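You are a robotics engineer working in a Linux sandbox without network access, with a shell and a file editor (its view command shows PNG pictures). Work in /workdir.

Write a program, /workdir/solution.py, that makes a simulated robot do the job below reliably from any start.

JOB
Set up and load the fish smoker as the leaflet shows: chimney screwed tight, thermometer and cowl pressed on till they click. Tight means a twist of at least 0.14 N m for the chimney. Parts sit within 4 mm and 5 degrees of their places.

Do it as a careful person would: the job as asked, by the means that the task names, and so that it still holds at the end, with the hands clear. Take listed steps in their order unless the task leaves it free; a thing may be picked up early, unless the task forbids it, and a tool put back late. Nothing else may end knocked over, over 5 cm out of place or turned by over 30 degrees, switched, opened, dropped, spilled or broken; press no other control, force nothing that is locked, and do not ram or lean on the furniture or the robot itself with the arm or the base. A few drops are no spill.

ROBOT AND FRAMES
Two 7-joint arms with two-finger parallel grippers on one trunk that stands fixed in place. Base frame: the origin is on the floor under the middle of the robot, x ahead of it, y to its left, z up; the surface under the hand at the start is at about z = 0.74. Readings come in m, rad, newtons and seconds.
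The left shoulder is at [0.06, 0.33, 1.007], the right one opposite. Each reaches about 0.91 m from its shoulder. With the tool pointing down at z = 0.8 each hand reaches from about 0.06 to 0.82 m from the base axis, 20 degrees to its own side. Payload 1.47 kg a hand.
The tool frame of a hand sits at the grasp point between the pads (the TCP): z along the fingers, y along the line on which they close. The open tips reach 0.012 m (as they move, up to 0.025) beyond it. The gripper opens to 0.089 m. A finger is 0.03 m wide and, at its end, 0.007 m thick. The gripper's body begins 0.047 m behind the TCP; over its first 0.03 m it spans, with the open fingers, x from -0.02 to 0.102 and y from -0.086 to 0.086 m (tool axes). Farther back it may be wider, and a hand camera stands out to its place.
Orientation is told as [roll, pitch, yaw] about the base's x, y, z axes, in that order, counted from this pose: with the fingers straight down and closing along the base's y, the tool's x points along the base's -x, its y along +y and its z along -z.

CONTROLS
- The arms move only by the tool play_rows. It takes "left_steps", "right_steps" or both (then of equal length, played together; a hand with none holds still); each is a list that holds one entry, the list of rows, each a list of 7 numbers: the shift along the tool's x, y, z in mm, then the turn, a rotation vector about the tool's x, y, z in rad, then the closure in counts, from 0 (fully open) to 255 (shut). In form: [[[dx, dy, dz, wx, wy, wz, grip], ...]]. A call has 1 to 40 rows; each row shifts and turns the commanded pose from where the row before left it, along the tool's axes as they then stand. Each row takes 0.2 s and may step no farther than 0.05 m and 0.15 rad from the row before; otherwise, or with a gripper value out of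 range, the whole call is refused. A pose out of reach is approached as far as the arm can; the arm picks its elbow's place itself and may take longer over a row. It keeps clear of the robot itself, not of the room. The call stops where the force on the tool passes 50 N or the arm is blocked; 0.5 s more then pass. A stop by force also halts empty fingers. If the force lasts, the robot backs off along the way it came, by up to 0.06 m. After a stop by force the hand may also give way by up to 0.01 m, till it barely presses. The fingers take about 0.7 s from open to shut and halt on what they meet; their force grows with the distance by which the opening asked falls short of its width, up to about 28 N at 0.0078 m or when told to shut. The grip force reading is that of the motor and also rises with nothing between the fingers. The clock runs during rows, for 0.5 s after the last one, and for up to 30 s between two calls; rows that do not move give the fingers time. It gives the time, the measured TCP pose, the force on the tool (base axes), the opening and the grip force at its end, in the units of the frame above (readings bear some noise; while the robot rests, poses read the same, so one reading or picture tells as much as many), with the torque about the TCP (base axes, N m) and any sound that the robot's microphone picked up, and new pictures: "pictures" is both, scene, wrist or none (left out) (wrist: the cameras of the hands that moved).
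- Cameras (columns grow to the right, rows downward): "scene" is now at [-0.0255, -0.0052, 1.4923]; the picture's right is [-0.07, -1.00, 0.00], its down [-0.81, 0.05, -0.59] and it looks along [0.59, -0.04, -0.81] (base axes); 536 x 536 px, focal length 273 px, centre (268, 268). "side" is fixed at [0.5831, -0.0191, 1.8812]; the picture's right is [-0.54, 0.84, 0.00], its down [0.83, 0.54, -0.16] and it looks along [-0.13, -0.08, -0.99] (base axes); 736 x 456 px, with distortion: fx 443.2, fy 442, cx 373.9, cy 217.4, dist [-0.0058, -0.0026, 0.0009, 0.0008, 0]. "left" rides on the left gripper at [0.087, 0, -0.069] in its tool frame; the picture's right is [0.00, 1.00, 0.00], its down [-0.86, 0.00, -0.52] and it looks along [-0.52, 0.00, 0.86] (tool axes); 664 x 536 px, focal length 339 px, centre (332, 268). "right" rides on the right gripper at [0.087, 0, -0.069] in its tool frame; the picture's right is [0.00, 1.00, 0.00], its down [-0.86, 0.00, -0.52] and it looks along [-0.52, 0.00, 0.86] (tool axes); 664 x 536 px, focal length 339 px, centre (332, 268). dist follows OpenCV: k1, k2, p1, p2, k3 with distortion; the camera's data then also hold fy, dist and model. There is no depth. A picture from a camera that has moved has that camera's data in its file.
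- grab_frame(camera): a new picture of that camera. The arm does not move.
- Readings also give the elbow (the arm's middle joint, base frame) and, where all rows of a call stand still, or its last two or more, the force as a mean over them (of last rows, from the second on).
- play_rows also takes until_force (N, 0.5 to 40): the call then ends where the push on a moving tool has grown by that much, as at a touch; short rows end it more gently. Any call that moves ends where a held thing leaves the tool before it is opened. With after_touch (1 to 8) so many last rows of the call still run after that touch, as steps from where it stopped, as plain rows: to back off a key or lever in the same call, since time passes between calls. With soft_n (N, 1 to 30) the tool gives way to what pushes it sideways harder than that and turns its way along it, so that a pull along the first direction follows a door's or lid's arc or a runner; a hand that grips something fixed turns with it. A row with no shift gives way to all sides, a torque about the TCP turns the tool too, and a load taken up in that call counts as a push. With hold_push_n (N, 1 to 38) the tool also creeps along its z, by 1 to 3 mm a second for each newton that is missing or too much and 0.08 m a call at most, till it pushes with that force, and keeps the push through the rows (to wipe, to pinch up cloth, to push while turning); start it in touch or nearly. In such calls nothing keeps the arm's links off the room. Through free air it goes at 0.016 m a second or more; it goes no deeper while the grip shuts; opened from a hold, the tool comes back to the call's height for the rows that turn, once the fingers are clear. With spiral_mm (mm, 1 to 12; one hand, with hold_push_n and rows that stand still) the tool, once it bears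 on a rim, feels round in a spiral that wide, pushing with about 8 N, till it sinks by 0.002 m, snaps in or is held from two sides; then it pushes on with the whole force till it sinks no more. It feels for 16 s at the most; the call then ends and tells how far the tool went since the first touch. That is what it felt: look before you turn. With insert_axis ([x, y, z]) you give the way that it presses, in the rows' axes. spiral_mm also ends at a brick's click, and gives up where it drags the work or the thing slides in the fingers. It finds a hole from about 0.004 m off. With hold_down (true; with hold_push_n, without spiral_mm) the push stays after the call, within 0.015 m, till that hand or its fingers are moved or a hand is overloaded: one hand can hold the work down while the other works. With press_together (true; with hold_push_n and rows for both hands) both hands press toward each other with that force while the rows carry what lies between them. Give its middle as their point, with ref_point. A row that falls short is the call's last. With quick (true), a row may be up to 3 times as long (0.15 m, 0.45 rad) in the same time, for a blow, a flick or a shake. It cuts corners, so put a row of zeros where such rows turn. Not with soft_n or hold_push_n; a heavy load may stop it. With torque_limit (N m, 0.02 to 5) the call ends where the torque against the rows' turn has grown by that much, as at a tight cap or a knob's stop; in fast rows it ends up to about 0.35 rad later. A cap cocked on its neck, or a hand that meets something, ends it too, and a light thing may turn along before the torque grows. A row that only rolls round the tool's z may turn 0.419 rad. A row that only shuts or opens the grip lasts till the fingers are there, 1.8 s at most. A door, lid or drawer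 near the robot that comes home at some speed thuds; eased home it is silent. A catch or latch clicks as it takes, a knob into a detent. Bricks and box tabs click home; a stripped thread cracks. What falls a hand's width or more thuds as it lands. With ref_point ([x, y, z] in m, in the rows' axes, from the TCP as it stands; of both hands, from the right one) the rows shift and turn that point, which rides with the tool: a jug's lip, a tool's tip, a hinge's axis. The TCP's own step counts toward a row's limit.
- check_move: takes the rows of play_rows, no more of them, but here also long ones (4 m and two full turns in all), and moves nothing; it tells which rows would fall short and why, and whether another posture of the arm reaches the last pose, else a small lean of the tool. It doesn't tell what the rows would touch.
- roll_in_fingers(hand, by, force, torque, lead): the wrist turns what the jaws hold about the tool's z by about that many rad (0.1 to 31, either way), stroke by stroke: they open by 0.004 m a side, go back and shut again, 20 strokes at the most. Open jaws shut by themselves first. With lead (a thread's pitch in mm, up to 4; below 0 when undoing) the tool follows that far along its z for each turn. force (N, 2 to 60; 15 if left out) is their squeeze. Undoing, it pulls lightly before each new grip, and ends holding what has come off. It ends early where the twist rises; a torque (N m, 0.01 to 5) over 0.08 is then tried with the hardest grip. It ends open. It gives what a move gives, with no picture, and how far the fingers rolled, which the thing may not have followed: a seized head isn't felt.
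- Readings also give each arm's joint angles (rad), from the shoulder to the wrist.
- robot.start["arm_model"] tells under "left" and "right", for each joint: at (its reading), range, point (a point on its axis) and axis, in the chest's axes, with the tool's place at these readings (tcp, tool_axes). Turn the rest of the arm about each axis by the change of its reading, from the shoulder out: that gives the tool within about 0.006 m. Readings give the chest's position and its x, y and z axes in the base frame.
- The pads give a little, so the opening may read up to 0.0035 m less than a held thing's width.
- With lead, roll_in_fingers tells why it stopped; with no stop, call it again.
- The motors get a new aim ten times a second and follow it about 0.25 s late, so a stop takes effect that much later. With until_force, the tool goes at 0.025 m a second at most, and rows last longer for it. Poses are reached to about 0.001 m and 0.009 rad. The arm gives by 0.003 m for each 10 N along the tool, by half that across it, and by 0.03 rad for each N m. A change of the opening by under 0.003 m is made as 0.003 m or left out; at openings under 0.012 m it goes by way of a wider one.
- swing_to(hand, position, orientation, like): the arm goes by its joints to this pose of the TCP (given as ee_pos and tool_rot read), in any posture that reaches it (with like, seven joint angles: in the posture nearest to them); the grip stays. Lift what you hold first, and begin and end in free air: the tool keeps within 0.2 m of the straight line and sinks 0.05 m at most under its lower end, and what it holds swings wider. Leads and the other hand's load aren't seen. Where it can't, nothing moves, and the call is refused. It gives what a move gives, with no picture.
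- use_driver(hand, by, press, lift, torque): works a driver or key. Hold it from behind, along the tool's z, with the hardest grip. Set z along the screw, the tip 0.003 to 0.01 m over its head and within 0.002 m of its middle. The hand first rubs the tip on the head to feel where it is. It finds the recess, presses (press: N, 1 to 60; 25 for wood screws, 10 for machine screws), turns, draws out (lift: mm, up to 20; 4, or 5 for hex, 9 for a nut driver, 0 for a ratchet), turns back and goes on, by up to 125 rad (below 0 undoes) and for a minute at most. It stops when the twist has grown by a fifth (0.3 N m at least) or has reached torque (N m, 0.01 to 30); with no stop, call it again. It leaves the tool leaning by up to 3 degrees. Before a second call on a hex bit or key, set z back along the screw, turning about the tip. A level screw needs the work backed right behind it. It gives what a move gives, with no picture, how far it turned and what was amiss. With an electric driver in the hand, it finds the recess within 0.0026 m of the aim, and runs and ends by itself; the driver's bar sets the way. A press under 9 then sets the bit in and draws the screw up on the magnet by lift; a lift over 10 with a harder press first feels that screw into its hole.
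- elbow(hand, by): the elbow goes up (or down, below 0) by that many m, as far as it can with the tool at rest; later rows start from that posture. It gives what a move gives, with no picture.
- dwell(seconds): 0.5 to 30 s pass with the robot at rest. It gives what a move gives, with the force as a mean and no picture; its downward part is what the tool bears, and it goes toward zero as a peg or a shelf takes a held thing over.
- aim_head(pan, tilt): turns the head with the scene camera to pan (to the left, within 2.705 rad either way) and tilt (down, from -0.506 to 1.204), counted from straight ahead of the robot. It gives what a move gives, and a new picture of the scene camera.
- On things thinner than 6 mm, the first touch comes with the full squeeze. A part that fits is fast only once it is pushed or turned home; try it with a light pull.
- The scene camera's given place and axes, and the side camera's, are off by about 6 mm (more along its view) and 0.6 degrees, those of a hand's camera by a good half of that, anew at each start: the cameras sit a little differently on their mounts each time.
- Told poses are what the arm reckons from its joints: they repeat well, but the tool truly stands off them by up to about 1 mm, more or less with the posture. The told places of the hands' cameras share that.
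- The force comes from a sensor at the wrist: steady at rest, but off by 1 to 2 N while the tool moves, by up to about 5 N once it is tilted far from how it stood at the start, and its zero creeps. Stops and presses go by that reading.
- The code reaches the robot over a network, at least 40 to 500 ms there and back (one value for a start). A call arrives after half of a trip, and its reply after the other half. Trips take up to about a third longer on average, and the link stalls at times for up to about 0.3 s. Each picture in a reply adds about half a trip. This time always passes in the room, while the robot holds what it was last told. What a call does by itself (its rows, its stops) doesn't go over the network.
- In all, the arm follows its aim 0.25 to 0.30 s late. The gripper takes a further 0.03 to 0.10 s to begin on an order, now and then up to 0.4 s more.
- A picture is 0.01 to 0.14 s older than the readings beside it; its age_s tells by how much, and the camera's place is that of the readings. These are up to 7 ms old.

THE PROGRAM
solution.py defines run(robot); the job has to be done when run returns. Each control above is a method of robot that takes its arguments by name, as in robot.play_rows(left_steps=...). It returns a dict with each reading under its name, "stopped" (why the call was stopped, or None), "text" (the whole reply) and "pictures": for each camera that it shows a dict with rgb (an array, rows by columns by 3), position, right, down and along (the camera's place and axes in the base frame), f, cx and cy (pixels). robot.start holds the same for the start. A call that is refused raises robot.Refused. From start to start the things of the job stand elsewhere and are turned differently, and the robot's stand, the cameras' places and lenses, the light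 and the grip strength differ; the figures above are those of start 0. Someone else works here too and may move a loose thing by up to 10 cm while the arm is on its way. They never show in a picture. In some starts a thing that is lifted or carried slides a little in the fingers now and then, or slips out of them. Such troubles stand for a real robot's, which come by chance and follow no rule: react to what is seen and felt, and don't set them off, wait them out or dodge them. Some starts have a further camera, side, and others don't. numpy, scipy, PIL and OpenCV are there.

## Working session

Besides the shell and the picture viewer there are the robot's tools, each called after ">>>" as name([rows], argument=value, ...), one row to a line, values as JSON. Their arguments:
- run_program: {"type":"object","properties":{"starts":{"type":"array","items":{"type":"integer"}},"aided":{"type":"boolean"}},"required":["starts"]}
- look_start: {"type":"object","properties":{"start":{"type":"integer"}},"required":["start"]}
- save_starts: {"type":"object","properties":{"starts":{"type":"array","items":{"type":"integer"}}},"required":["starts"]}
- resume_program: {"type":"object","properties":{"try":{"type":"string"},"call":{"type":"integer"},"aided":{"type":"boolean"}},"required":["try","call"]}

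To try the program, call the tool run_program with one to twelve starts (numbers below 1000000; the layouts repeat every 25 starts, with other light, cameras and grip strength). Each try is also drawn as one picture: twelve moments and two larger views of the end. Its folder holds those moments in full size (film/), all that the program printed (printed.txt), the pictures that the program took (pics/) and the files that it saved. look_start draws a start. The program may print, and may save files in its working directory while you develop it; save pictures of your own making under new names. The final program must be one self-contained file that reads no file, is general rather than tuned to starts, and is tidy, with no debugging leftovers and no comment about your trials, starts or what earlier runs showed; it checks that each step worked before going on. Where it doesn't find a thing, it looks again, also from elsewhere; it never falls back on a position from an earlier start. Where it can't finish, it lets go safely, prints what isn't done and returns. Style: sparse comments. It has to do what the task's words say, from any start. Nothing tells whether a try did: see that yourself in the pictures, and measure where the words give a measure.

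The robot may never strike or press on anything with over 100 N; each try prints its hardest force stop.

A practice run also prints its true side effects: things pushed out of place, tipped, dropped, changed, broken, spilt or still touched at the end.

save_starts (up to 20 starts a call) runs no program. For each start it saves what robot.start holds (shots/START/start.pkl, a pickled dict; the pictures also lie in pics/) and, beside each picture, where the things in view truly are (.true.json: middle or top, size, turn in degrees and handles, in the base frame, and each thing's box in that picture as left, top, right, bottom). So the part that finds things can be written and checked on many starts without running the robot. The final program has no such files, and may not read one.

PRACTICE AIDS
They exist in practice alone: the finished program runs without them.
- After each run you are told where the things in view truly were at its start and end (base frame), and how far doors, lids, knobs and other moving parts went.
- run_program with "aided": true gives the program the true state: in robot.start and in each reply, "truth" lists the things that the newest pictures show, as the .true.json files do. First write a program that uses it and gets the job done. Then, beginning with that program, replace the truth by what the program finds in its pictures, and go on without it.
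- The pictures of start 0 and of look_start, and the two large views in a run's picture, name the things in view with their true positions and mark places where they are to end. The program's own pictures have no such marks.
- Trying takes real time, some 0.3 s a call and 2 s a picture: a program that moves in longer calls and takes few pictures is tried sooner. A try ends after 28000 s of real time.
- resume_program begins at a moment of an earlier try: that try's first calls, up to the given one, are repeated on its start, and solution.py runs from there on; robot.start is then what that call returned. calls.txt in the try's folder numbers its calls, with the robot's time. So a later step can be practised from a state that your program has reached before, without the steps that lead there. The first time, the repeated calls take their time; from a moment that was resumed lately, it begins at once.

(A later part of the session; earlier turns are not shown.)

```bash
cd /workdir; cat src/70_job.py
```

```text
# ---------------------------------------------------------------- the scene and the plans

class Scene:
    def __init__(self, robot):
        self.state = {"sounds": set(), **robot.start}
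        self.hands = [Hand(robot, self.state, name) for name in ("left", "right")]
        self.box = Part("fire box", BOX)
        self.stand, self.board = Part("rod stand", STAND, turns=1), Part("board", BOARD, turns=1)
        self.pans = [Part("wood chip pan", PAN, self.box, flat(x, 0, 9.5), PAN_GRIPS, floor=4, rise=60) for x in (31, -31)]
        self.plate = Part("drip plate", PLATE, self.box, flat(0, 0, 38), PLATE_GRIPS, floor=10, rise=35, proud=6, spread=ASKEW)
        self.chamber = Part("smoke chamber", CHAMBER, self.box, flat(0, 0, 45), CHAMBER_GRIPS, floor=4, rise=45, proud=6)
        rod = dict(grips=ROD_GRIPS, spares=ROD_SPARES, rise=125, proud=3.4, slants=(45, -45, 90, -90),
                   spread=(7, 7, 1.5, 0.3, 2, 3))
        self.sprats = [Part("sprat rod", SPRATS, self.chamber, SLOTS[i], **rod) for i in (0, 2, 3, 5)]
        self.salmon = [Part("salmon rod", SALMON, self.chamber, SLOTS[i], **rod) for i in (1, 4)]
        self.lid = Part("smoker lid", LID, self.chamber, flat(0, 0, 130), LID_GRIPS, turns=1, floor=4, rise=50, proud=6)
        fitting = dict(turns=12, spread=(5, 5, 4, 8, 8, 0))
        self.chimney = Part("chimney", CHIMNEY, self.lid, flat(*COLLAR, 35), CHIMNEY_GRIPS, CHIMNEY_HOLDS,
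                            rise=45, near=20, rest=6.3, proud=11, **fitting)
        self.thermometer = Part("thermometer", THERMOMETER, self.lid, flat(*PORT, 13), THERMOMETER_GRIPS, THERMOMETER_HOLDS,
                                rise=60, near=38, proud=15, **fitting)
        self.cowl = Part("chimney cowl", COWL, self.chimney, flat(0, 0, 30.5), COWL_GRIPS, COWL_HOLDS,
                         rise=40, near=18, proud=9, **fitting)
        self.rods, self.fittings = self.sprats + self.salmon, [self.chimney, self.thermometer, self.cowl]
        self.large = [self.box, self.stand, self.board, *self.pans, self.plate, self.chamber, self.lid]
        self.parts, self.first_atlas = self.large + self.rods + self.fittings, None

    def other(self, hand):
        return self.hands[hand is self.hands[0]]

    def things(self, *but):
        return [(p.shape, p.pose) for p in self.parts if p.local is not None and p not in but]

    def obstacles(self, *but):
        """The things, the leaflet that leans behind the fire box, and the wall to the right of the table."""
        if self.box.local is None:
            return self.things(*but)
        x, y = self.box.pose[:2, 3]
        return self.things(*but) + [(LEAFLET, pose((x + 125, y, TABLE), 0.42 * Y)), (WALL, pose((x, y - 650, TABLE)))]

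    def locate(self, atlas, part):
        """Searches the overview for a large part; tells whether it was found."""
        twins = [p.pose for p in self.parts if p.shape is part.shape and p is not part and p.local is not None]
        T, score = find_large(atlas, part, part.seat[2, 3] if part.done else TABLE + part.floor, twins)
        self.log("locate", part, atlas.views, T, score)
        if score < FOUND:
            return False
        if part.local is not None and norm(T[:3, 3] - part.pose[:3, 3]) < 5 and angle(T[:3, 0], part.pose[:3, 0]) < rad(2):
            return True
        if part.done:
            part, T = self.box, T @ inv(part.pose) @ self.box.pose
        part.set(T if part.grips else flat(*T[:2, 3], TABLE, yaw_of(T)), None)
        return True

    def patches(self, atlas, part):
        """Places at which the colour of a fitting shows on the table, or that of a rod's tab at any height."""
        x, y = np.moveaxis(atlas.places - self.box.pose[:2, 3], 2, 0)
        if part.round:
            size, levels, near = 36, [TABLE + 25], (x > -300) & (x < 135) & (np.abs(y) < 340)
            things = self.things(part, self.board, self.stand, *self.rods, *self.fittings)
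        else:
            size, levels, near = 16, TABLE + np.arange(12, 160, 16), (x > -300) & (x < 200) & (np.abs(y - 150) < 370)
            things = self.obstacles(part, self.stand)
        allowed = np.array([near] * len(levels))
        for (mask, z), (shape, T) in itertools.product(zip(allowed, levels), things):
            places = np.c_[atlas.places[mask], np.full(mask.sum(), z - size / 2)]
            mask[mask] = shape.distance(apply(inv(T), places)) > 4
        return atlas.blobs(part.shape.colour, size, levels, allowed, None if part.round else self.first_atlas)

    def suspects(self, atlas, part):
        """Places at which a small part may lie, the last known one first.
        One that was dropped may also lie on the smoker, where its colour does not stand out."""
        centres = self.patches(atlas, part)
        if part.round:
            if part.setbacks and self.lid.done:
                centres += list(apply(self.lid.pose, grid(range(-90, 91, 45), (-45, 0, 45), [25])))
            fits = sorted([find_loose(atlas.views, part, centre, self.things(part)) for centre in centres], key=second, reverse=True)
            centres = [T[:3, 3] for T, score in fits if score > 0.15]
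        else:
            centres += [(self.chamber.pose @ slot @ part.core)[:3, 3] for slot in SLOTS]
        kept = [] if part.local is None else [part.centre]
        taken = [rod.centre for rod in self.rods if rod.local is not None]
        for centre in centres:
            if all(norm(centre - other) > 18 for other in kept + taken):
                kept.append(centre)
        return kept[:4 if part.round else 8]

    def hang_rods(self, views):
        """The rods hang on the stand's hooks; those with the orange fish carry the salmon."""
        hooks = [self.stand.pose @ hook for hook in HOOKS]
        hooks.sort(key=lambda T: tint(views, orange, apply(T, grid((-5, 5), (-40, -28, 28, 40), (0, -20)))))
        for rod, T in zip(self.rods, hooks):
            rod.set(T, self.stand)

    def way(self, hand, goal):
        """A clear path from where the hand is, with its load, or None."""
        balls = np.vstack([gripper_balls(hand.opening)] + ([hand.load.balls(hand.load.local)] if hand.load else []))
        return route(hand.chain, hand.pose, goal, balls, self.obstacles(hand.load) + [(OPEN_HAND, self.other(hand).pose)])

    def passable(self, hand, part, grip, goal):
        """Whether the hand could carry the part to the goal with this grip while the other one rests."""
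        balls = np.vstack([gripper_balls(grip.width), part.balls(inv(grip.pose))])
        things = self.obstacles(part) + [(OPEN_HAND, self.other(hand).rest)]
        return route(hand.chain, part.pose @ grip.pose, goal, balls, things) is not None

    def picks(self, hand, part, grips):
        """The grips that this hand can take, cheapest first."""
        poses = np.array([part.pose @ g.pose for g in grips])
        cost = np.array([g.cost for g in grips]) + np.where(poses[:, 2, 2] < -0.45, 0, np.inf)
        for T in part.failed:
            alike = (poses[:, :3, 1] @ T[:3, 1]) ** 8 + np.maximum(1 - norm(rotvec(inv(T) @ poses), axis=1) / 0.6, 0)
            cost += 2 * alike * (norm(poses[:, :3, 3] - T[:3, 3], axis=1) < 25)
        free = np.flatnonzero(np.isfinite(cost))
        if len(free):
            widths = [grips[i].wide for i in free]
            cost[free] += rate(hand.chain, poses[free], widths, self.obstacles(part), HOVER)
        return [(cost[i], grips[i]) for i in np.argsort(cost) if np.isfinite(cost[i])]

    def slants(self, part):
        """The ways by which the part slides into its seat freely."""
        skin, things = part.balls(np.eye(4)), self.things(part)
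        return [0] + [x for x in part.slants if clearance(
            [part.above(part.near + s * (part.rise - part.near), s * x) for s in np.linspace(0, 1, 12)], skin, things).min() > 0.5]

    def puts(self, hand, part, grips):
        """The ways to seat the part with these grips: cost, grip, turn in the seat, and slant."""
        ways = list(itertools.product(grips, part.turns))
        poses = np.array([part.seat @ turn @ grip.pose for grip, turn in ways])
        cost = rate(hand.chain, poses, [grip.width + 2 * RELEASE for grip, _ in ways], self.obstacles(part), CLEAR)
        slants = self.slants(part)
        ways = [(c + 0.7 * bool(x), grip, turn, x) for c, (grip, turn) in zip(cost, ways) if np.isfinite(c) for x in slants]
        reach = hand.chain.solve([part.above(part.rise, x) @ turn @ grip.pose for _, grip, turn, x in ways])[1] if ways else []
        return sorted([(way[0] + c / 2, *way[1:]) for way, c in zip(ways, reach) if np.isfinite(c)], key=first)

    def plan(self, part, hands=()):
        """The cheapest way to take the part to its seat: cost, hand and grip."""
        options = []
        for hand in hands or self.hands:
            picks = {grip: cost for cost, grip in self.picks(hand, part, part.grips)[:32]}
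            if picks:
                options += [(cost + picks[grip], hand, grip, part.above(part.rise, x) @ turn @ grip.pose)
                            for cost, grip, turn, x in self.puts(hand, part, picks)]
        for cost, hand, grip, goal in sorted(options, key=first)[:12]:
            if self.passable(hand, part, grip, goal):
                return cost, hand, grip
        return np.inf, None, None

    def meeting(self, giver, part, held):
        """Where the other hand can take a turned part along its axis: the giver's pose and the taker's grip."""
        taker, things = self.other(giver), self.obstacles(part)
        grips = [g for g in part.grips if g.cost == 0]
        n, wide = len(grips), grips[0].wide
        aloft, jaws = pose(2000 * Z), Balls(gripper_balls(part.holds[0].width + 2 * RELEASE))
        room = np.min([clearance([aloft @ backed(g.pose, b) for g in grips], gripper_balls(wide), [(jaws, aloft @ backed(held, a))])
                       for a, b in ((0, 0), (0, 25), (20, 0), (40, 0))], 0)
        pair = np.where(room > 1, 6 / (np.maximum(room, 0) + 2), np.inf)[(np.arange(n) - np.arange(n)[:, None]) % n]
        spins = np.array([flat(0, 0, 0, 2 * np.pi * i / n) for i in range(n)])
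        axes = [axis for axis in directions(70) if axis[2] > -0.05 and axis[1] * taker.side > 0.2]
        best = np.inf, None, None
        for spot in self.box.pose[:3, 3] * Y + [(400, 0, 900), (380, 0, 980), (440, 0, 1050)]:
            for T in [along(spot, axis) for axis in axes]:
                crossing = giver.side * (spot[1] - backed(T @ spins @ held, 250)[:, 1, 3])
                gives = rate(giver.chain, T @ spins @ held, [89] * n, things, CLEAR) + np.maximum(crossing + 60, 0) / 30
                if np.isfinite(gives).any():
                    takes = rate(taker.chain, T @ spins @ grips[0].pose, [wide] * n, things, HOVER)
                    cost = gives[:, None] + takes + pair
                    i, j = np.unravel_index(cost.argmin(), cost.shape)
                    best = min(best, (cost[i, j], T @ spins[i] @ held, grips[(j - i) % n]), key=first)
            if best[0] < 4:
                break
        return best

    def plan_handover(self, part, hands):
        """The cheapest grip by which one hand can pass a turned part to the other: cost, hand and grip."""
        options = [(cost + seat[0], hand, grip) for hand in hands
                   for seat in self.puts(self.other(hand), part, part.grips[:1])[:1]
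                   for cost, grip in self.picks(hand, part, part.holds)[:8]]
        for cost, hand, grip in sorted(options, key=first):
            more, goal, _ = self.meeting(hand, part, grip.pose)
            if more < np.inf and self.passable(hand, part, grip, goal):
                return cost + more + 3, hand, grip
        return np.inf, None, None

    def choose(self, part, hands):
        direct = self.plan(part, hands)
        return min(direct, self.plan_handover(part, hands), key=first) if part.holds and direct[0] > 6 else direct

    def free_places(self, part):
        """Places and their bases at which the part could wait: a slot or hook for a rod, else its own place or the tray."""
        if part in self.rods:
            return [(slot, self.chamber) for slot in SLOTS] + [(hook, self.stand) for hook in HOOKS]
        lying = pose(turn=part.pose[:3, :3])
        height = 4 - part.balls(lying)[:, 2].min()
        spots = [part.pose[:3, 3], *apply(self.stand.pose, grid((90, 30, -30), (-115, -190), [height]))]
        return [(flat(*spot, yaw) @ lying, None) for spot in spots for yaw in rad((0, 90, -90, 45, -45, 135, -135, 180))]

    def stopover(self, part, earlier=()):
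        """A free place and its base from which the part can get to its seat, once the earlier parts are in theirs."""
        stood, best = (part.pose, part.on), (np.inf, None)
        for spot in self.free_places(part):
            with part.bound_for(*spot):
                T = part.seat
                free = clearance(part.above(5), part.balls(np.eye(4)), self.things(part))[0] > 2.5
                cost = self.plan(part)[0] if free else np.inf
            if cost < best[0]:
                part.set(T, None)
                with foreseen(earlier):
                    best = min(best, (cost + self.choose(part, self.hands)[0], spot), key=first)
                part.set(*stood)
            if best[0] < (9 if part.round else 4):
                break
        return best[1]

    def pressing(self, part):
        """A hand, and the pose at which its shut fingertips rest on the middle of the fitting."""
        top, options = apply(part.seat, Z * part.shape.bounds[1][2]), []
        for hand, lean in itertools.product(self.hands, (0, 15)):
            edge = 12 if lean and part is self.thermometer else 0
            poses = np.array([tool(top, yaw, rad(lean)) @ pose((edge, 0, -tip_reach(0))) for yaw in rad(AROUND)])
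            cost = rate(hand.chain, poses, [0] * len(poses), self.obstacles(part), CLEAR) + lean / 4
            options += [(c + 0.3 * norm(rotvec(inv(T) @ hand.pose)) + norm(T - hand.pose) / 500, hand, T) for c, T in zip(cost, poses)]
        cost, hand, T = min(options, key=first)
        if cost == np.inf:
            raise Trouble(f"no hand can press on the {part.name}")
        return hand, T

    def viewpoints(self, point):
        """A hand, and poses from which it sees the point close up from three sides."""
        options = []
        for hand, back in itertools.product(self.hands, (80, 120)):
            yaws, leans = rad(grid(range(0, 360, 20), (0, 20))).T
            poses = backed(np.array([tool(point, *turn) for turn in zip(yaws, leans)]), back)
            cost = rate(hand.chain, poses, [89] * len(poses), self.obstacles(), 0, 10) + leans + back / 40
            total, chosen = 0, []
            for _ in range(3):
                i = cost.argmin()
                total, chosen = total + min(cost[i], 20), chosen + [i] * int(cost[i] < np.inf)
                cost = cost + 4 * np.maximum(1.9 - np.abs(wrap(yaws - yaws[i])), 0)
            options.append((total, hand, poses[chosen]))
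        _, hand, poses = min(options, key=first)
        if len(poses) < 2:
            raise Trouble("no hand gets near enough for a look")
        return hand, poses

    def share(self, parts):
        """Deals out their places among like parts, and sorts them so that none stands in the way of a later one."""
        places, costs = [part.place for part in parts], np.zeros((len(parts), len(parts)))
        for (i, part), (j, place) in itertools.product(enumerate(parts), enumerate(places)):
            part.place = place
            costs[i, j] = min(self.plan(part)[0], 100)
        for i, j in zip(*linear_sum_assignment(costs ** 2)):
            parts[i].place = places[j]

        def cost_as_last(last):
            with foreseen([part for part in parts if part is not last]):
                return self.plan(last)[0]

        return sorted(parts, key=cost_as_last, reverse=True)
```

```bash
cd /workdir; cat src/80_work.py
```

```text
# ---------------------------------------------------------------- looking, picking and placing

OUTLOOKS = [(0, 0, 0), (-50, 50, 20), (40, 30, -25)]
NUDGES = [(0, 0), (0, 0), (-2, 0), (2, 0), (0, 2), (0, -2)]
WIDE_NUDGES = [(-5, 0), (5, 0), (-8, 0), (8, 0)]


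class Worker(Scene):
    def travel(self, hand, goal):
        path = self.way(hand, goal)
        if path is None and not hand.load:
            self.park(hand)
            path = self.way(hand, goal)
        if path is None:
            raise Trouble(f"the {hand.name} hand has no clear way")
        hand.follow(path)

    def park(self, hand):
        """Draws the hand up and in, and swings it to its rest from there."""
        if norm(hand.pose - hand.rest) < 5 and not hand.twisted():
            return
        wrist = (backed(hand.pose, 250)[:3, 3] - hand.chain.shoulder) * [1, 1, 0]
        inward = -unit(wrist) * max(0, norm(wrist) - 440)
        if norm((hand.pose - self.other(hand).pose)[:2, 3]) < 200:
            inward = inward + 130 * hand.side * Y
        high = shifted(hand.pose, inward + Z * max(0, 1070 - hand.pose[2, 3]))
        with contextlib.suppress(Trouble):
            hand.follow(self.way(hand, high) or [hand.pose])
        if norm(hand.pose - high) > 10:
            hand.play(hand.rows([shifted(backed(hand.pose, 20), 30 * Z), high], 20), until_force=10)
        hand.swing(hand.rest)

    def use(self, hand):
        self.park(self.other(hand))
        if hand.twisted():
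            self.park(hand)

    def tour(self, hand, stops):
        views = []
        for T in stops:
            if norm(hand.pose - T) > 1:
                self.travel(hand, T)
            views.append(hand.look())
        return views

    def overview(self, shift):
        views = []
        for hand, (outer, inner) in zip(self.hands, ((280, 20), (-450, -170))):
            self.park(self.other(hand))
            self.park(hand)
            hand.open(89)
            shots = []
            for x, y, z, lean in ((500, outer, 1150, 30), (500, inner, 1150, 30), (430, inner, 1050, 25)):
                self.travel(hand, tool(np.add((x, y, z), shift), 0, rad(lean)))
                shots.append(hand.picture())
            if hand.mount is None:
                hand.mount = find_mount([hand.robot.start["pictures"][hand.name], *map(first, shots)])
            views += [hand.view(*shot) for shot in shots]
        return views

    def survey(self, *sought):
        """Looks over the table, again and from elsewhere till the parts sought have shown."""
        top = [part for part in (self.plate, self.chamber, self.lid) if part.done][-1:] or [self.box]
        unseen = top + [part for part in self.large[1:] if not part.done]
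        for shift in np.roll(OUTLOOKS, -(sought[0].setbacks // 2), axis=0):
            with contextlib.suppress(Trouble):
                atlas = Atlas(self.overview(shift))
                unseen = [part for part in unseen if not self.locate(atlas, part)]
                if self.box.local is None or self.stand.local is None:
                    continue
                if all(rod.local is None for rod in self.rods):
                    self.hang_rods(atlas.views)
                    self.first_atlas = atlas
                sought = [part for part in sought if (part in unseen if part in self.large else not self.seek(atlas, part))]
                if not sought:
                    return

    def seek(self, atlas, part):
        """Goes up close to the places where a small part may be till it is sure how the part lies."""
        centres = self.suspects(atlas, part)
        best, part.local = (None, LIKELY), None
        for centre in centres:
            with contextlib.suppress(Trouble):
                hand, poses = self.viewpoints(centre)
                self.use(hand)
                views = self.tour(hand, poses)
                found = find_loose(views, part, centre, self.things())
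                self.log("study", part, views, *found)
                best = max(best, found, key=second)
            if best[1] > SURE:
                break
        part.set(best[0], None)
        return part.local is not None

    def refit(self, part, views, *spreads, **how):
        T, score = best_fit(views, part.shape, part.pose, spreads, self.things(part, *[h.load for h in self.hands]), **how)
        self.log("fit", part, views, T, score)
        if score < SEEN:
            raise Trouble(f"the {part.name} is not where it was")
        part.set(T, part.on)

    def refit_base(self, part, views):
        part.base.level()
        self.refit(part.base, views, SEATED)

    def refit_held(self, hand, view):
        """Measures the load, which may have slid down or turned between the pads. One picture tells little
        of how far away a small part is."""
        part = hand.load
        pads, spreads = hand.pads(), [(0.1, 0.05, 7, 0.3, 0.5, 0.3), (5, 0.15, 8, 0.3, 8, 0.4)]
        if part.round:
            pads = frame(pads[:3, 3], pads[:3, 3] - view.eye, pads[:3, 1])
            spreads = [(3, 0.2, 0.25, 2, 5, 2), (7, 0.2, 5, 4, 12, 4)]
        elif part is self.chamber:
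            spreads = [(1, 0.6, 2, 2, 1, 0.5), (5, 0.3, 8, 4, 10, 0.5)]
        T, score = best_fit([view], part.shape, part.pose, spreads, self.things(part), inv(part.pose) @ pads)
        self.log("held", part, [view], T, score)
        pried_open = part is self.chamber and hand.opening > hand.width + 1
        if score < SEEN or pried_open:
            raise Trouble(f"the {part.name} does not sit in the fingers as it should")
        part.set(T, hand)

    def sight(self, hand, stop):
        """Views from the stop and from a pose beside it, whichever is nearer first."""
        asides = np.array([shifted(stop @ pose(v), 15 * Z) for v in (40 * Y, -40 * Y, -40 * X, 40 * X)])
        cost = rate(hand.chain, asides, [hand.opening] * 4, self.obstacles(), 0, 6)
        stops = [asides[cost.argmin()]] * int(cost.min() < np.inf) + [stop]
        return self.tour(hand, stops[::-1] if norm(hand.pose - stop) < 5 else stops)

    def glance(self, hand, part, grip, *spreads):
        """Comes close to the grip; gives the part's pose as it shows from there, and how well that fits."""
        other = self.other(hand)
        self.travel(hand, backed(part.pose @ grip.pose, HOVER))
        hand.move(backed(part.pose @ grip.pose, APPROACH))
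        view, hiding = hand.look(), self.things(part) + [(Balls(gripper_balls(other.opening)), other.pose)]
        found = best_fit([view], part.shape, part.pose, [(3, 3, 2, 2, 2, 0), *spreads], hiding)
        self.log("glance", part, [view], *found)
        return found

    def grasp(self, hand, part, grip):
        goal = part.pose @ grip.pose
        hand.move(backed(goal, APPROACH))
        if hand.feel(goal, 6, 4) < max(2.5, grip.bite - 4):
            if self.state["stopped"]:
                hand.move(backed(hand.pose, 1.5))
            short = (inv(hand.pose) @ goal)[2, 3]
            hand.shut()
            self.log("grip", part, hand, short)
            if max(grip.width - 4.5, 1.5) < hand.opening < grip.width + 2.5:
                hand.load, hand.origin, hand.width, part.fell = part, (part.pose, part.on), hand.opening, None
                part.set(hand.pose @ pose(short * Z) @ inv(grip.pose), hand)
                return
            hand.open(grip.wide)
        part.failed.append(goal)
        hand.move(backed(goal, HOVER))
        raise Trouble(f"the fingers did not get round the {part.name}")

    def let_go(self, hand, on):
        part = hand.load
        if part.on is hand:
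            part.set(part.pose, on)
        hand.open(hand.width + 2 * RELEASE + 2)
        hand.load = None
        hand.move(backed(hand.pose, CLEAR), slack=CLEAR - 18)

    def pick(self, part):
        """Takes the part up; gives the hand that can seat it, or None if there is none."""
        measured = None
        for _ in range(4):
            cost, hand, grip = self.choose(part, self.hands)
            if measured not in (None, hand):
                _, hand, grip = min((cost + 3, hand, grip), self.choose(part, [measured]), key=first)
            if hand is None:
                return None
            self.use(hand)
            hand.open(grip.wide)
            if measured is hand:
                if 0 < self.glance(hand, part, grip)[1] < SEEN:
                    hand.move(backed(hand.pose, HOVER - APPROACH))
                    raise Trouble(f"the {part.name} has moved")
                self.grasp(hand, part, grip)
                if part not in self.rods:
                    self.clear_rails(hand)
                elif angle(part.pose[:3, 2], Z) > rad(8):
                    self.draw_out(hand)
                return self.hand_over(hand) if grip in part.holds else hand
            if part is self.lid and part.base and part.misfit()[0] > 50:
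                self.refit_base(part, self.sight(hand, backed(part.seat @ grip.pose, HOVER)))
            spreads = [part.spread] if part.fell is None else [part.spread, ASKEW]
            self.refit(part, self.sight(hand, backed(part.pose @ grip.pose, HOVER)), *spreads)
            measured = hand
        raise Trouble(f"no hand suits the {part.name}")

    def hand_over(self, giver):
        part, taker = giver.load, self.other(giver)
        _, goal, grip = self.meeting(giver, part, inv(part.local))
        if goal is None:
            raise Trouble(f"the hands cannot meet with the {part.name}")
        self.travel(giver, goal)
        with contextlib.suppress(Trouble):
            self.refit_held(giver, giver.look())
        taker.open(grip.wide)
        T, score = self.glance(taker, part, grip, (7, 7, 6, 10, 10, 0))
        if score > FOUND:
            part.set(T, giver)
        self.grasp(taker, part, grip)
        taker.origin = pose(giver.origin[0][:3, 3] + 10 * Z), None
        self.let_go(giver, None)
        self.park(giver)
        return taker

    def measure(self, hand, views):
        """Measures the load and what takes it; the lid hides the chamber, which is measured beforehand."""
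        views.append(hand.look())
        self.refit_held(hand, views[-1])
        if hand.load is not self.lid:
            self.refit_base(hand.load, views)

    def clear_rails(self, hand):
        """Draws a load that lies under the rod stand out to the open side, so that it can be lifted."""
        part, outward = hand.load, -self.stand.pose[:3, 1]
        rim = np.pad(part.shape.edges[:, :3], ((0, 0), (0, 1)))
        overhead = [(p.shape, p.pose) for p in (self.stand, *self.rods) if p.local is not None and not p.done]
        for way in np.arange(0, 100, 10)[:, None] * outward:
            if clearance([shifted(part.pose, way + up * Z) for up in range(28, 110, 6)], rim, overhead).min() > 6:
                if way.any():
                    hand.origin = shifted(part.pose, way), None
                    hand.move(shifted(hand.pose, 28 * Z), shifted(hand.pose, 28 * Z + way))
                return

    def draw_out(self, hand):
        """Eases out a rod that has fallen askew: set upright, as it lies, or turned aside from under a rail."""
        start, (axis, centre) = hand.pose, hand.load.pose[:3, 2:].T
        hanging = axis[2] > 0.7
        for turn in (np.cross(axis, Z) * hanging, 0 * Z, 0.35 * Z, -0.35 * Z):
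            change = pose(centre + 30 * norm(turn[:2]) * Z, turn) @ pose(-centre)
            out = shifted(change @ start, 100 * (change[:3, :3] @ axis if hanging else Z))
            hand.play(hand.rows([change @ start, out], 5, 0.03), until_force=5, soft_n=1)
            if hand.pose[2, 3] > start[2, 3] + 60:
                return
            hand.move(start)
        self.let_go(hand, None)
        raise Trouble("the rod is caught")

    def carry(self, hand):
        """Carries the load to the entry of its seat; gives the slant of the way in."""
        part = hand.load
        for _, _, turn, slant in self.puts(hand, part, [Held(hand)]):
            path = self.way(hand, part.above(part.rise, slant) @ turn @ inv(part.local))
            if path:
                part.local = part.local @ inv(turn)
                hand.follow(path)
                return slant
        raise Trouble(f"the {part.name} has no way to its place")

    def enter(self, hand, slant):
        """Takes the load from the entry to just above its seat."""
        part = hand.load
        entry = part.above(part.rise, slant) @ inv(part.local)
        hand.move(entry)
        if hand.feel(part.above(part.near) @ inv(part.local), 10, 5) > 6:
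            hand.move(entry)
            raise Trouble(f"the {part.name} catches on its way in")

    def wiggle(self, hand, aim):
        """Circles and twists the load lightly on its rim, so that it sinks in."""
        seat, turns = hand.load.seat, np.linspace(0, 2 * np.pi, 30)
        sizes = np.sqrt(np.abs(np.sin(turns / 2)))
        steps = [flat(2.5 * s * np.sin(3 * a), 2.5 * s * np.cos(3 * a), -1.5, rad(1.2) * s * np.sin(2 * a)) for a, s in zip(turns, sizes)]
        hand.play(hand.rows([seat @ step @ inv(seat) @ aim for step in steps]) + hand.still(2))

    def lower(self, hand):
        """Takes the load to its seat and down till it rests; tries to either side where it catches on an edge."""
        part, views = hand.load, []
        nudges, yielding = (NUDGES + WIDE_NUDGES, {"soft_n": 1}) if part is self.thermometer else (NUDGES, {})
        slant = self.carry(hand)
        self.measure(hand, views)
        self.enter(hand, slant)
        for x, y in nudges:
            self.measure(hand, views)
            aim, views = part.seat @ inv(part.local), []
            pads = aim @ inv(hand.pose) @ hand.pads()
            aim = shifted(aim, pads[:3, :2] @ (x, y))
            hand.move(shifted(aim, (part.near - 2) * Z))
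            hand.feel(shifted(aim, -6 * Z), 10 if part.round else 6, 1.2, **yielding)
            self.log("down", part, hand, aim)
            for _ in range(3 * (part in (self.lid, self.chimney))):
                if hand.holds() and hand.pose[2, 3] - aim[2, 3] > part.rest + 1.1:
                    self.wiggle(hand, shifted(aim, part.rest * Z))
                    self.log("down", part, hand, aim)
            if not hand.holds():
                raise Trouble(f"the {part.name} left the fingers")
            if hand.pose[2, 3] - aim[2, 3] < part.proud:
                return
            hand.move(shifted(aim, (part.near + 3) * Z))
        raise Trouble(f"the {part.name} does not go down into its place")

    def set_down(self, hand):
        """Takes the load to a seat that leaves it room all round."""
        self.enter(hand, self.carry(hand))
        hand.feel(hand.load.above(-20) @ inv(hand.load.local), 6, 1.5)

    def put_back(self, hand):
        """Stands the load where it came from, or failing that on whatever is below it."""
        part, (T, on) = hand.load, hand.origin
        try:
            with part.bound_for(T, None):
                self.set_down(hand)
        except Trouble:
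            if hand.holds():
                hand.feel(shifted(hand.pose, -350 * Z), 6, 4)
        if hand.holds():
            part.set(part.pose, on)

    def empty(self, hand):
        """Frees the hand. A load that has slipped out is first looked for at the nearer end of its way."""
        part = hand.load
        hand.play(hand.still(4))
        if hand.holds():
            with contextlib.suppress(Trouble):
                self.park(self.other(hand))
            self.put_back(hand)
        if not hand.holds():
            back = (hand.origin[0] - part.pose)[:3, 3] * [1, 1, 0]
            part.fell = shifted(part.pose, min(50, norm(back)) * unit(back))
            part.set(*min(hand.origin, (part.seat, part.base), key=lambda end: norm((end[0] - part.pose)[:2, 3])))
        self.let_go(hand, None)
```

```bash
cd /workdir; cat src/90_run.py src/40_parts.py
```

```text
# ---------------------------------------------------------------- the job

TWIST = 0.21


class Job(Worker):
    def tighten(self, hand):
        """Turns on in small steps; tells whether the wrist has come to bear the twist."""
        idle = hand.read("wrist_torque")[2]
        hand.shut()
        for _ in range(45):
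            hand.play([[0, 0, 0, 0, 0, 0.015, hand.grip]] + hand.still(2))
            self.log("twist", hand.load, round(hand.read("wrist_torque")[2] - idle, 2))
            if hand.read("wrist_torque")[2] - idle > TWIST - 0.02:
                return hand.holds()
        return False

    def screw(self, hand):
        """Runs the chimney down its thread; if it binds early or does not come tight, it is taken out again."""
        rolled = 0
        for _ in range(3):
            stopped = hand.call("roll_in_fingers", hand=hand.name, by=20, force=20, torque=TWIST, lead=2)
            rolled += abs(self.state["fingers rolled"])
            self.log("roll", hand.load, rolled, hand.pose[:3, 3], stopped)
            if stopped:
                break
        if rolled < 3 * np.pi or not self.tighten(hand):
            for _ in range(2):
                if hand.call("roll_in_fingers", hand=hand.name, by=-20, force=20, lead=-2):
                    break
            hand.shut()
            raise Trouble("the chimney does not come tight")
        self.chimney.fasten()

    def press(self, part):
        """Presses on the fitting with the shut fingertips till it clicks."""
        hand, goal = self.pressing(part)
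        self.use(hand)
        hand.shut()
        self.travel(hand, shifted(goal, 28 * Z))
        for force in (30, 38):
            hand.feel(shifted(goal, -40 * Z), force, 1.5, soft_n=3)
            self.log("down", part, hand, goal)
            if self.state["sounds"] & {"snap", "click"}:
                part.fasten()
            if part.done or hand.pose[2, 3] < goal[2, 3] - 5:
                break
        hand.move(shifted(goal, CLEAR * Z))
        if not part.done:
            raise Trouble(f"the {part.name} does not click")

    def check(self, hand, part):
        views = self.sight(hand, hand.pose)
        part.level()
        if part not in (self.chamber, self.lid):
            with contextlib.suppress(Trouble):
                self.refit_base(part, views)
        self.refit(part, views, (3, 3, 1, 1, 1, 2), (5, 5, 10, 6, 6, 4), lead=0.025)
        aside, raised, turned = part.misfit()
        self.log("misfit", part, part.misfit())
        if aside > 3.5 or raised > 4 or turned > 4.5:
            raise Trouble(f"the {part.name} sits {aside:.1f} mm aside, {raised:.1f} mm high and {turned:.1f} degrees off")
        part.done = True

    def shift(self, part, earlier=()):
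        """Moves the part to a stopover, if there is one."""
        spot = self.stopover(part, earlier)
        if spot:
            with part.bound_for(*spot):
                hand = self.pick(part)
                if hand:
                    (self.lower if part.base else self.set_down)(hand)
                    self.let_go(hand, part.base)
            if part.round:
                self.find(part)

    def make_room(self):
        """Moves aside the fittings that the smoker would wall in."""
        for i, part in enumerate(self.fittings):
            earlier = [self.chamber, self.lid, *self.fittings[:i]]
            with foreseen(earlier):
                walled_in = part.local is not None and self.choose(part, self.hands)[0] > 11
            if walled_in:
                with contextlib.suppress(Trouble):
                    self.shift(part, earlier)
                self.free_hands()

    def fetch(self, part):
        """Takes the part up, by way of a stopover where no single grip gets it to its seat."""
        hand = self.pick(part)
        if hand is None:
            self.shift(part)
            hand = self.pick(part)
        if hand is None:
            raise Trouble(f"no grip takes the {part.name} to its place")
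        return hand

    def seat(self, part):
        hand = self.fetch(part)
        self.state["sounds"] = set()
        self.lower(hand)
        if part is self.chimney:
            self.screw(hand)
        self.let_go(hand, part.base)
        if not part.round:
            self.check(hand, part)
        elif not part.done:
            self.press(part)

    def free_hands(self):
        for hand in self.hands:
            if hand.load:
                with contextlib.suppress(Trouble):
                    self.empty(hand)

    def find(self, *parts):
        self.survey(*parts)
        for part in parts:
            if part.local is None:
                raise Trouble(f"the {part.name} is nowhere to be seen")

    def fit_in(self, *parts):
        """Seats the parts one by one; one that keeps failing waits for the others."""
        unknown = [part for part in (self.box, self.stand, *parts) if part.local is None]
        if unknown:
            self.find(*unknown)
        queue = self.share(parts) if len(parts) > 1 else list(parts)
        while queue:
            part = queue[0]
            try:
                if part.setbacks:
                    self.find(part)
                self.seat(part)
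            except Trouble as trouble:
                part.setbacks += 3 if part.local is None else 1
                if part.setbacks >= 6:
                    raise
                print(f"Trying again: {trouble}.")
                self.free_hands()
                if part.setbacks % 2 == 0:
                    queue.append(queue.pop(0))
            queue = [part for part in queue if not part.done]

    def assemble(self):
        self.survey(*self.large, *self.fittings)
        self.fit_in(*self.pans)
        self.fit_in(self.plate)
        self.make_room()
        self.fit_in(self.chamber)
        self.fit_in(*self.sprats)
        self.fit_in(*self.salmon)
        self.fit_in(self.lid)
        self.survey(*self.fittings)
        for part in self.fittings:
            self.fit_in(part)

    def run(self):
        try:
            self.assemble()
        except Exception as trouble:
            print(f"Giving up: {trouble}.")
            self.free_hands()
        for hand in self.hands[::-1]:
            with contextlib.suppress(Trouble):
                self.park(hand)
        left = [part.name for part in self.parts if part.grips and not part.done]
        print("Not done: " + ", ".join(left) if left else "The smoker is set up and loaded.")


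def run(robot):
    Job(robot).run()


# ---------------------------------------------------------------- the parts

STANDING, SEATED, ASKEW = (8, 8, 3, 1, 1, 5), (4, 4, 2, 0.6, 0.6, 2), (8, 8, 8, 8, 8, 5)


def corners(a, b):
    return [(x * a, y * b) for x in (1, -1) for y in (1, -1)]


def rod_shape(fish):
    ends = [line((0, y, z), (1.8, y, z), 0.45) for y, z in ((66.9, 3.7), (66.9, -3.8), (10.4, 24.6), (10.8, 3.9))]
    ends += [line((2.2, 57.5, 3.7), (2.2, 66, 3.7), 1.6), line((2.2, 12, 3.7), (2.2, 19, 3.7), 2.3)]
    return Shape([*TAB_EDGES, mirrored(np.vstack(ends)), *[oblong(5.2, 1.1, 4.6, 0.4, 1.2, (0, y)) for y in (55, -55)]],
                 [*TAB.blocks, *fish, *[block(5.3, 1.15, -4.8, 4.7, (0, y)) for y in (55, -55)]],
                 dark, grid([0], (-6, 0, 6), (9, 14, 19)))


BOX = Shape([oblong(119, 79, 54.7, 2), oblong(107, 67, 45, 2, 8),
             *[oblong(30.3, 35.3, 14.7, 1, 4, (x, 0)) for x in (31, -31)],
             mirrored(np.vstack([line((63, 36, 37.4), (75, 36, 37.4), 3), line((62, 37, 37.4), (62, 50, 37.4), 3),
                                 line((65, 56.2, 47), (80, 56.2, 47), 3), line((81, 40, 47), (81, 55, 47), 3)]))],
            [*walls(119, 79, 3, 0, 54.7), *walls(119, 79, 12, 0, 45), block(119, 79, 0, 7),
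             *[block(9.5, 10.1, 0, 37.4, at) for at in corners(71.5, 46.1)]])
PAN = Shape([oblong(24.8, 29.7, 22, 4, 3), oblong(23.8, 28.7, 22, 4, 3), oblong(24.8, 29.7, 0.5, 4, 6)],
            [block(24.8, 29.7, 0, 22)], wood, grid((-15, 0, 15), (-20, 0, 20), [20]))
PLATE = Shape([oblong(74.8, 49.8, 8.2, 3, 4), oblong(72.2, 47.4, 2.9, 5), oblong(19.7, 2.85, 25.8, 0.5, 2),
               uprights(19.7, 2.85, 8, 25, 3)],
              [block(74.8, 49.8, 0, 2.7), *walls(74.8, 49.8, 1, 0, 8.2), block(19.7, 2.85, 0, 25.8)])
SLOTS = [flat(x, 0, 103) for x in range(-80, 81, 32)]
NOTCH = np.vstack([line((4.75, 58.3, 110), (4.75, 63, 110), 2), line((3.25, 58.3, 99), (3.25, 58.3, 106), 2),
                   line((0, 58.3, 99), (3, 58.3, 99)), line((5, 58.3, 110), (16, 58.3, 110))])
CHAMBER = Shape([oblong(113, 73, 135, 1, 4), oblong(110, 70, 135, 1, 8), oblong(110, 70, 0, 1, 5),
                 uprights(113, 73, 12, 133, 8), uprights(110, 70, 2, 85, 5),
                 *[mirrored(NOTCH) + [slot[0, 3], 0, 0, 0, 0, 0] for slot in SLOTS]],
                [*walls(113, 73, 3, 0, 135), *[block(110, 2.35, 89, 99, (0, y)) for y in (60.65, -60.65)],
                 *[block(7.5, 29.5, 100, 114, (x, 0)) for x in (120.5, -120.5)]])
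TAB_EDGES = oblong(2.85, 10.4, 24.6, 1, 2), uprights(2.85, 10.4, 6, 22, 3)
TAB = Shape([*TAB_EDGES, *[mirrored(line((2.2, 1, z), (2.2, 19, z), 3)) for z in (3.7, -3.8)]],
            [block(2.3, 67, -3.9, 3.8), block(2.9, 10.6, 0, 24.8)])
SPRATS = rod_shape([block(8, 15, -80, 8, (0, y)) for y in (32, -32)])
SALMON = rod_shape([block(7, 13, -73, 7, (0, y)) for y in (34, -34)])
HOOKS = [flat(41 * x, 0, 98) for x in np.arange(6) - 2.5]
STAND = Shape([*[line((-124, y, 103.6), (124, y, 103.6)) for y in (58, 63, -58, -63)],
               oblong(141, 166, 12.3, 12, 8, (0, -85))],
              [*[block(124.6, 2.5, 84, 94, (0, y)) for y in (60.5, -60.5)],
               *[block(3, 6, 0, 98, at) for at in corners(121.6, 60.5)],
               *(np.array(walls(140, 165, 6, 0, 12.3)) - 85 * Y), block(140, 165, 0, 4, (0, -85))],
              black, grid([hook[0, 3] for hook in HOOKS], (-6, 6), [116]))
PORT, COLLAR = (-64, 0), (68, 0)
LID = Shape([oblong(115, 75, 8.6, 2), oblong(8.8, 34.8, 37.6, 2, 3), ring(7.9, 21.3, 24, PORT), ring(3.9, 21.3, 16, PORT),
             ring(12.3, 18.3, 36, COLLAR), ring(9.1, 17.3, 24, COLLAR)],
            [block(115, 75, 0, 8.6), block(8.7, 34.5, 24, 39), block(7, 7, 0, 21, PORT), block(10, 10, 0, 17, COLLAR)])
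BOARD = Shape([oblong(100, 30, 12, 3), ring(9, 46, 20, (-68, 0))], [block(100, 30, 0, 12), block(9, 9, 0, 46, (-68, 0))],
              wood, grid(range(-92, 93, 23), (-23, 23), [12]))
LEAFLET = Shape([oblong(100, 330, 290)], [block(100, 330, -50, 290, (100, 0))])
WALL = Shape([oblong(900, 100, 900)], [block(900, 100, 0, 900)])
CHIMNEY = Round([(16.8, -26, -10), (14, -10, 12), (18, 12, 16), (14, 16, 26)],
                [(16.8, -26), (16.8, -10), (18, 12), (18, 16), (14, 26), (10, 26), (13.5, -26)],
                black, grid((-8, 8), (-8, 8), (-20, 0, 20)))
THERMOMETER = Round([(18.7, 8, 21.5), (2, -22, 8)], [(17.3, 8), (18.7, 9.3), (18.7, 20.5), (17.1, 22), (1.5, 22), (2, -22)],
                    steel, grid((-11, 0, 11), (-11, 0, 11), [15]))
COWL = Round([(18.7, -14.5, -2), (12, -2, 4), (21, 4, 7), (12, 7, 10), (4, 10, 13)],
             [(18.7, -14.5), (18.7, -2), (21, 4), (21, 7)], brass, grid((-11, 0, 11), (-11, 0, 11), (-8, 5)))


class Grip:
    """A tool pose in a part's frame. The pads' middle line meets the point `at`, `bite` from their tips;
    they come down with a `gap` to either side."""

    def __init__(self, at, yaw, lean, width, bite, gap=5.0, floor=-np.inf, roll=0, cost=0.0):
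        T = tool(at, rad(yaw), rad(lean)) @ flat(0, 0, 0, rad(roll))
        T[2, 3] = max(at[2], floor + bite * np.cos(rad(lean)) + 16 * abs(np.sin(rad(lean))))
        self.pose = T @ pose(Z * (bite - tip_reach(width)))
        self.width, self.wide, self.bite, self.cost = width, width + 2 * gap, bite, cost + 5 - gap


class Held:
    """The grip that a hand has on its load."""

    def __init__(self, hand):
        self.pose, self.width = inv(hand.load.local), hand.opening


def grips(at, yaws, leans, *shape, cost=0.0, **limits):
    return [Grip(at, yaw, lean, *shape, cost=cost + abs(lean) / 60 + (lean < 0) / 2, **limits) for yaw in yaws for lean in leans]


AROUND, LEANS = range(0, 360, 15), (0, 15, 25, 35, 45, 55, -15, -30)
PAN_GRIPS = [g for side, yaws, width in ((X, (0, 180), 59.4), (Y, (90, 270), 49.6)) for off in (0, 14, -14) for gap in (5, 3)
             for g in grips(off * side + 17 * Z, yaws, LEANS[:5], width, 6, gap, floor=9.5, cost=abs(off) / 7)]
PLATE_GRIPS = [*grips((0, 0, 17), (0, 180), LEANS, 8, 9, floor=6), *grips((0, 0, 17), (90, 270), LEANS, 39.4, 9, floor=6, cost=6)]
CHAMBER_GRIPS = [g for y in (71.5, -71.5) for g in grips((0, y, 125), (0, 180), LEANS[:3], 3, 10, floor=114)]
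ROD_GRIPS = grips((0, 0, 18), (90, 270), LEANS, 6, 7.5)
# A rod that lies flat is taken by the edges of its tab, with the corners of the pads.
ROD_SPARES = [Grip((side * x, 0, z), yaw, side * ahead * lean, 20.8, 0, 4, cost=1) for yaw, ahead in ((0, 1), (180, -1))
              for side in (1, -1) for lean, x, z in ((15, -3, 11), (30, -11, 6), (45, -8.6, 6), (60, -5.5, 6.5), (90, 2, 22))]
LID_GRIPS = grips((0, 0, 31), (90, 270), LEANS, 17.4, 12, floor=13)
CHIMNEY_GRIPS = grips((0, 0, 21), AROUND, (0,), 28, 4)
# Leaning forward would put the camera over the dial, from where the stem's slant does not show.
THERMOMETER_GRIPS = [g for bite, gap in ((7, 5), (4, 3)) for g in grips((0, 0, 15), AROUND, (0, -15, -30, -45), 38, bite, gap)]
COWL_GRIPS = [g for bite, gap in ((10, 5), (6, 3)) for g in grips((0, 0, 5.5), AROUND, (0, 15, 30, -15, -30), 42, bite, gap)]
CHIMNEY_HOLDS = [Grip((0, 0, -18), yaw, lean, 33.6, bite, gap, cost=(10 - bite) / 8)
                 for yaw in AROUND for lean in range(75, 301, 15) for bite, gap in ((10, 5), (5, 5), (5, 3))]
THERMOMETER_HOLDS = [Grip((0, 0, z), yaw, lean, 4, 9, cost=-z / 20) for yaw in AROUND for lean in range(90, 271, 15)
                     for z in (-8, -12, -16) if z + 15.5 * abs(np.sin(rad(lean))) - 9 * np.cos(rad(lean)) < 4]
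COWL_HOLDS = [Grip((0, 0, -12), yaw, lean, 37.4, 7) for yaw in AROUND for lean in range(90, 271, 15)]


def any_grips(shape):
    """Grips that only move a turned part: from any side across its widest band, or from end to end."""
    (radius, *band), low, high = max(shape.stack, key=first), shape.bounds[0][2], shape.bounds[1][2]
    across = [Grip(Z * np.mean(band), yaw, lean, 2 * radius, bite, gap, cost=1)
              for yaw in AROUND for lean in range(0, 360, 15) for bite, gap in ((7, 5), (4, 3))]
    return across + [Grip(Z * (low + high) / 2, yaw, 90, high - low, bite, gap, roll=roll, cost=1.5)
                     for yaw in AROUND for roll in (90, -90) for bite, gap in ((7, 5), (4, 3))]


class Part:
    """A thing of the job. Its pose is kept relative to what carries it: a hand, another part, or the table.
    Its seat is the `place` on its `base`. The `grips` can seat it, the `holds` pass it to the other hand, the `spares`
    only move it. It waits `floor` above the table, enters its seat from `rise` above it (or from there and one of the `slants`
    aside), is measured last at `near`, should come to `rest` so high above it, and is lifted again if it stays `proud`."""

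    def __init__(self, name, shape, base=None, place=None, grips=(), holds=(), spares=(), turns=2, floor=0, rise=0,
                 near=15, rest=0, proud=3, slants=(), spread=STANDING):
        self.name, self.shape, self.base, self.place, self.grips, self.holds = name, shape, base, place, grips, holds
        self.floor, self.rise, self.near, self.rest, self.proud = floor, rise, near, rest, proud
        self.slants, self.spread = slants, spread
        self.round = isinstance(shape, Round)
        self.spares = any_grips(shape) if self.round else spares
        self.core = pose() if self.round else pose(14 * Z)
        self.turns = [flat(0, 0, 0, 2 * np.pi * i / turns) for i in range(turns)]
        self.on = self.local = self.fell = None
        self.done, self.setbacks, self.failed = False, 0, []

    @property
    def pose(self):
        return self.local if self.on is None else self.on.pose @ self.local

    @property
    def centre(self):
        return (self.pose @ self.core)[:3, 3]

    @property
    def seat(self):
        return self.place if self.base is None else self.base.pose @ self.place

    @contextlib.contextmanager
    def bound_for(self, place, base):
        """Lets a free place stand in for the seat; any grip will do for that."""
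        kept = self.place, self.base, self.grips, self.holds
        self.place, self.base, self.grips, self.holds = place, base, [*self.grips, *self.holds, *self.spares], ()
        try:
            yield
        finally:
            self.place, self.base, self.grips, self.holds = kept

    def above(self, height, aside=0.0):
        return shifted(self.seat @ pose(aside * X), height * Z)

    def set(self, T, on):
        self.on, self.local = on, T if on is None else inv(on.pose) @ T

    def fasten(self):
        self.on, self.local, self.done = self.base, self.place, True

    def level(self):
        """Sets a seated part upright at its known height."""
        if self.base:
            self.base.level()
        self.set(flat(*self.pose[:2, 3], self.seat[2, 3] if self.base else TABLE, yaw_of(self.pose)), self.on)

    def balls(self, T):
        skin = self.shape.skin()
        return np.c_[apply(T, skin[:, :3]), skin[:, 3]]

    def misfit(self):
        """How far the part is beside its seat, how far its highest corner is raised, and how far it is turned."""
        off = inv(self.seat) @ self.pose
        raised = apply(off, [(*at, 0) for at in corners(*self.shape.bounds[1][:2])])[:, 2].max()
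        return norm(off[:2, 3]), raised, np.degrees(norm(rotvec(off)))


@contextlib.contextmanager
def foreseen(parts):
    """Lets the parts stand in their seats for the sake of a plan."""
    stood = [(part, part.on, part.local) for part in parts]
    for part in parts:
        part.on, part.local = part.base, part.place
    try:
        yield
    finally:
        for part, on, local in stood:
            part.on, part.local = on, local
```

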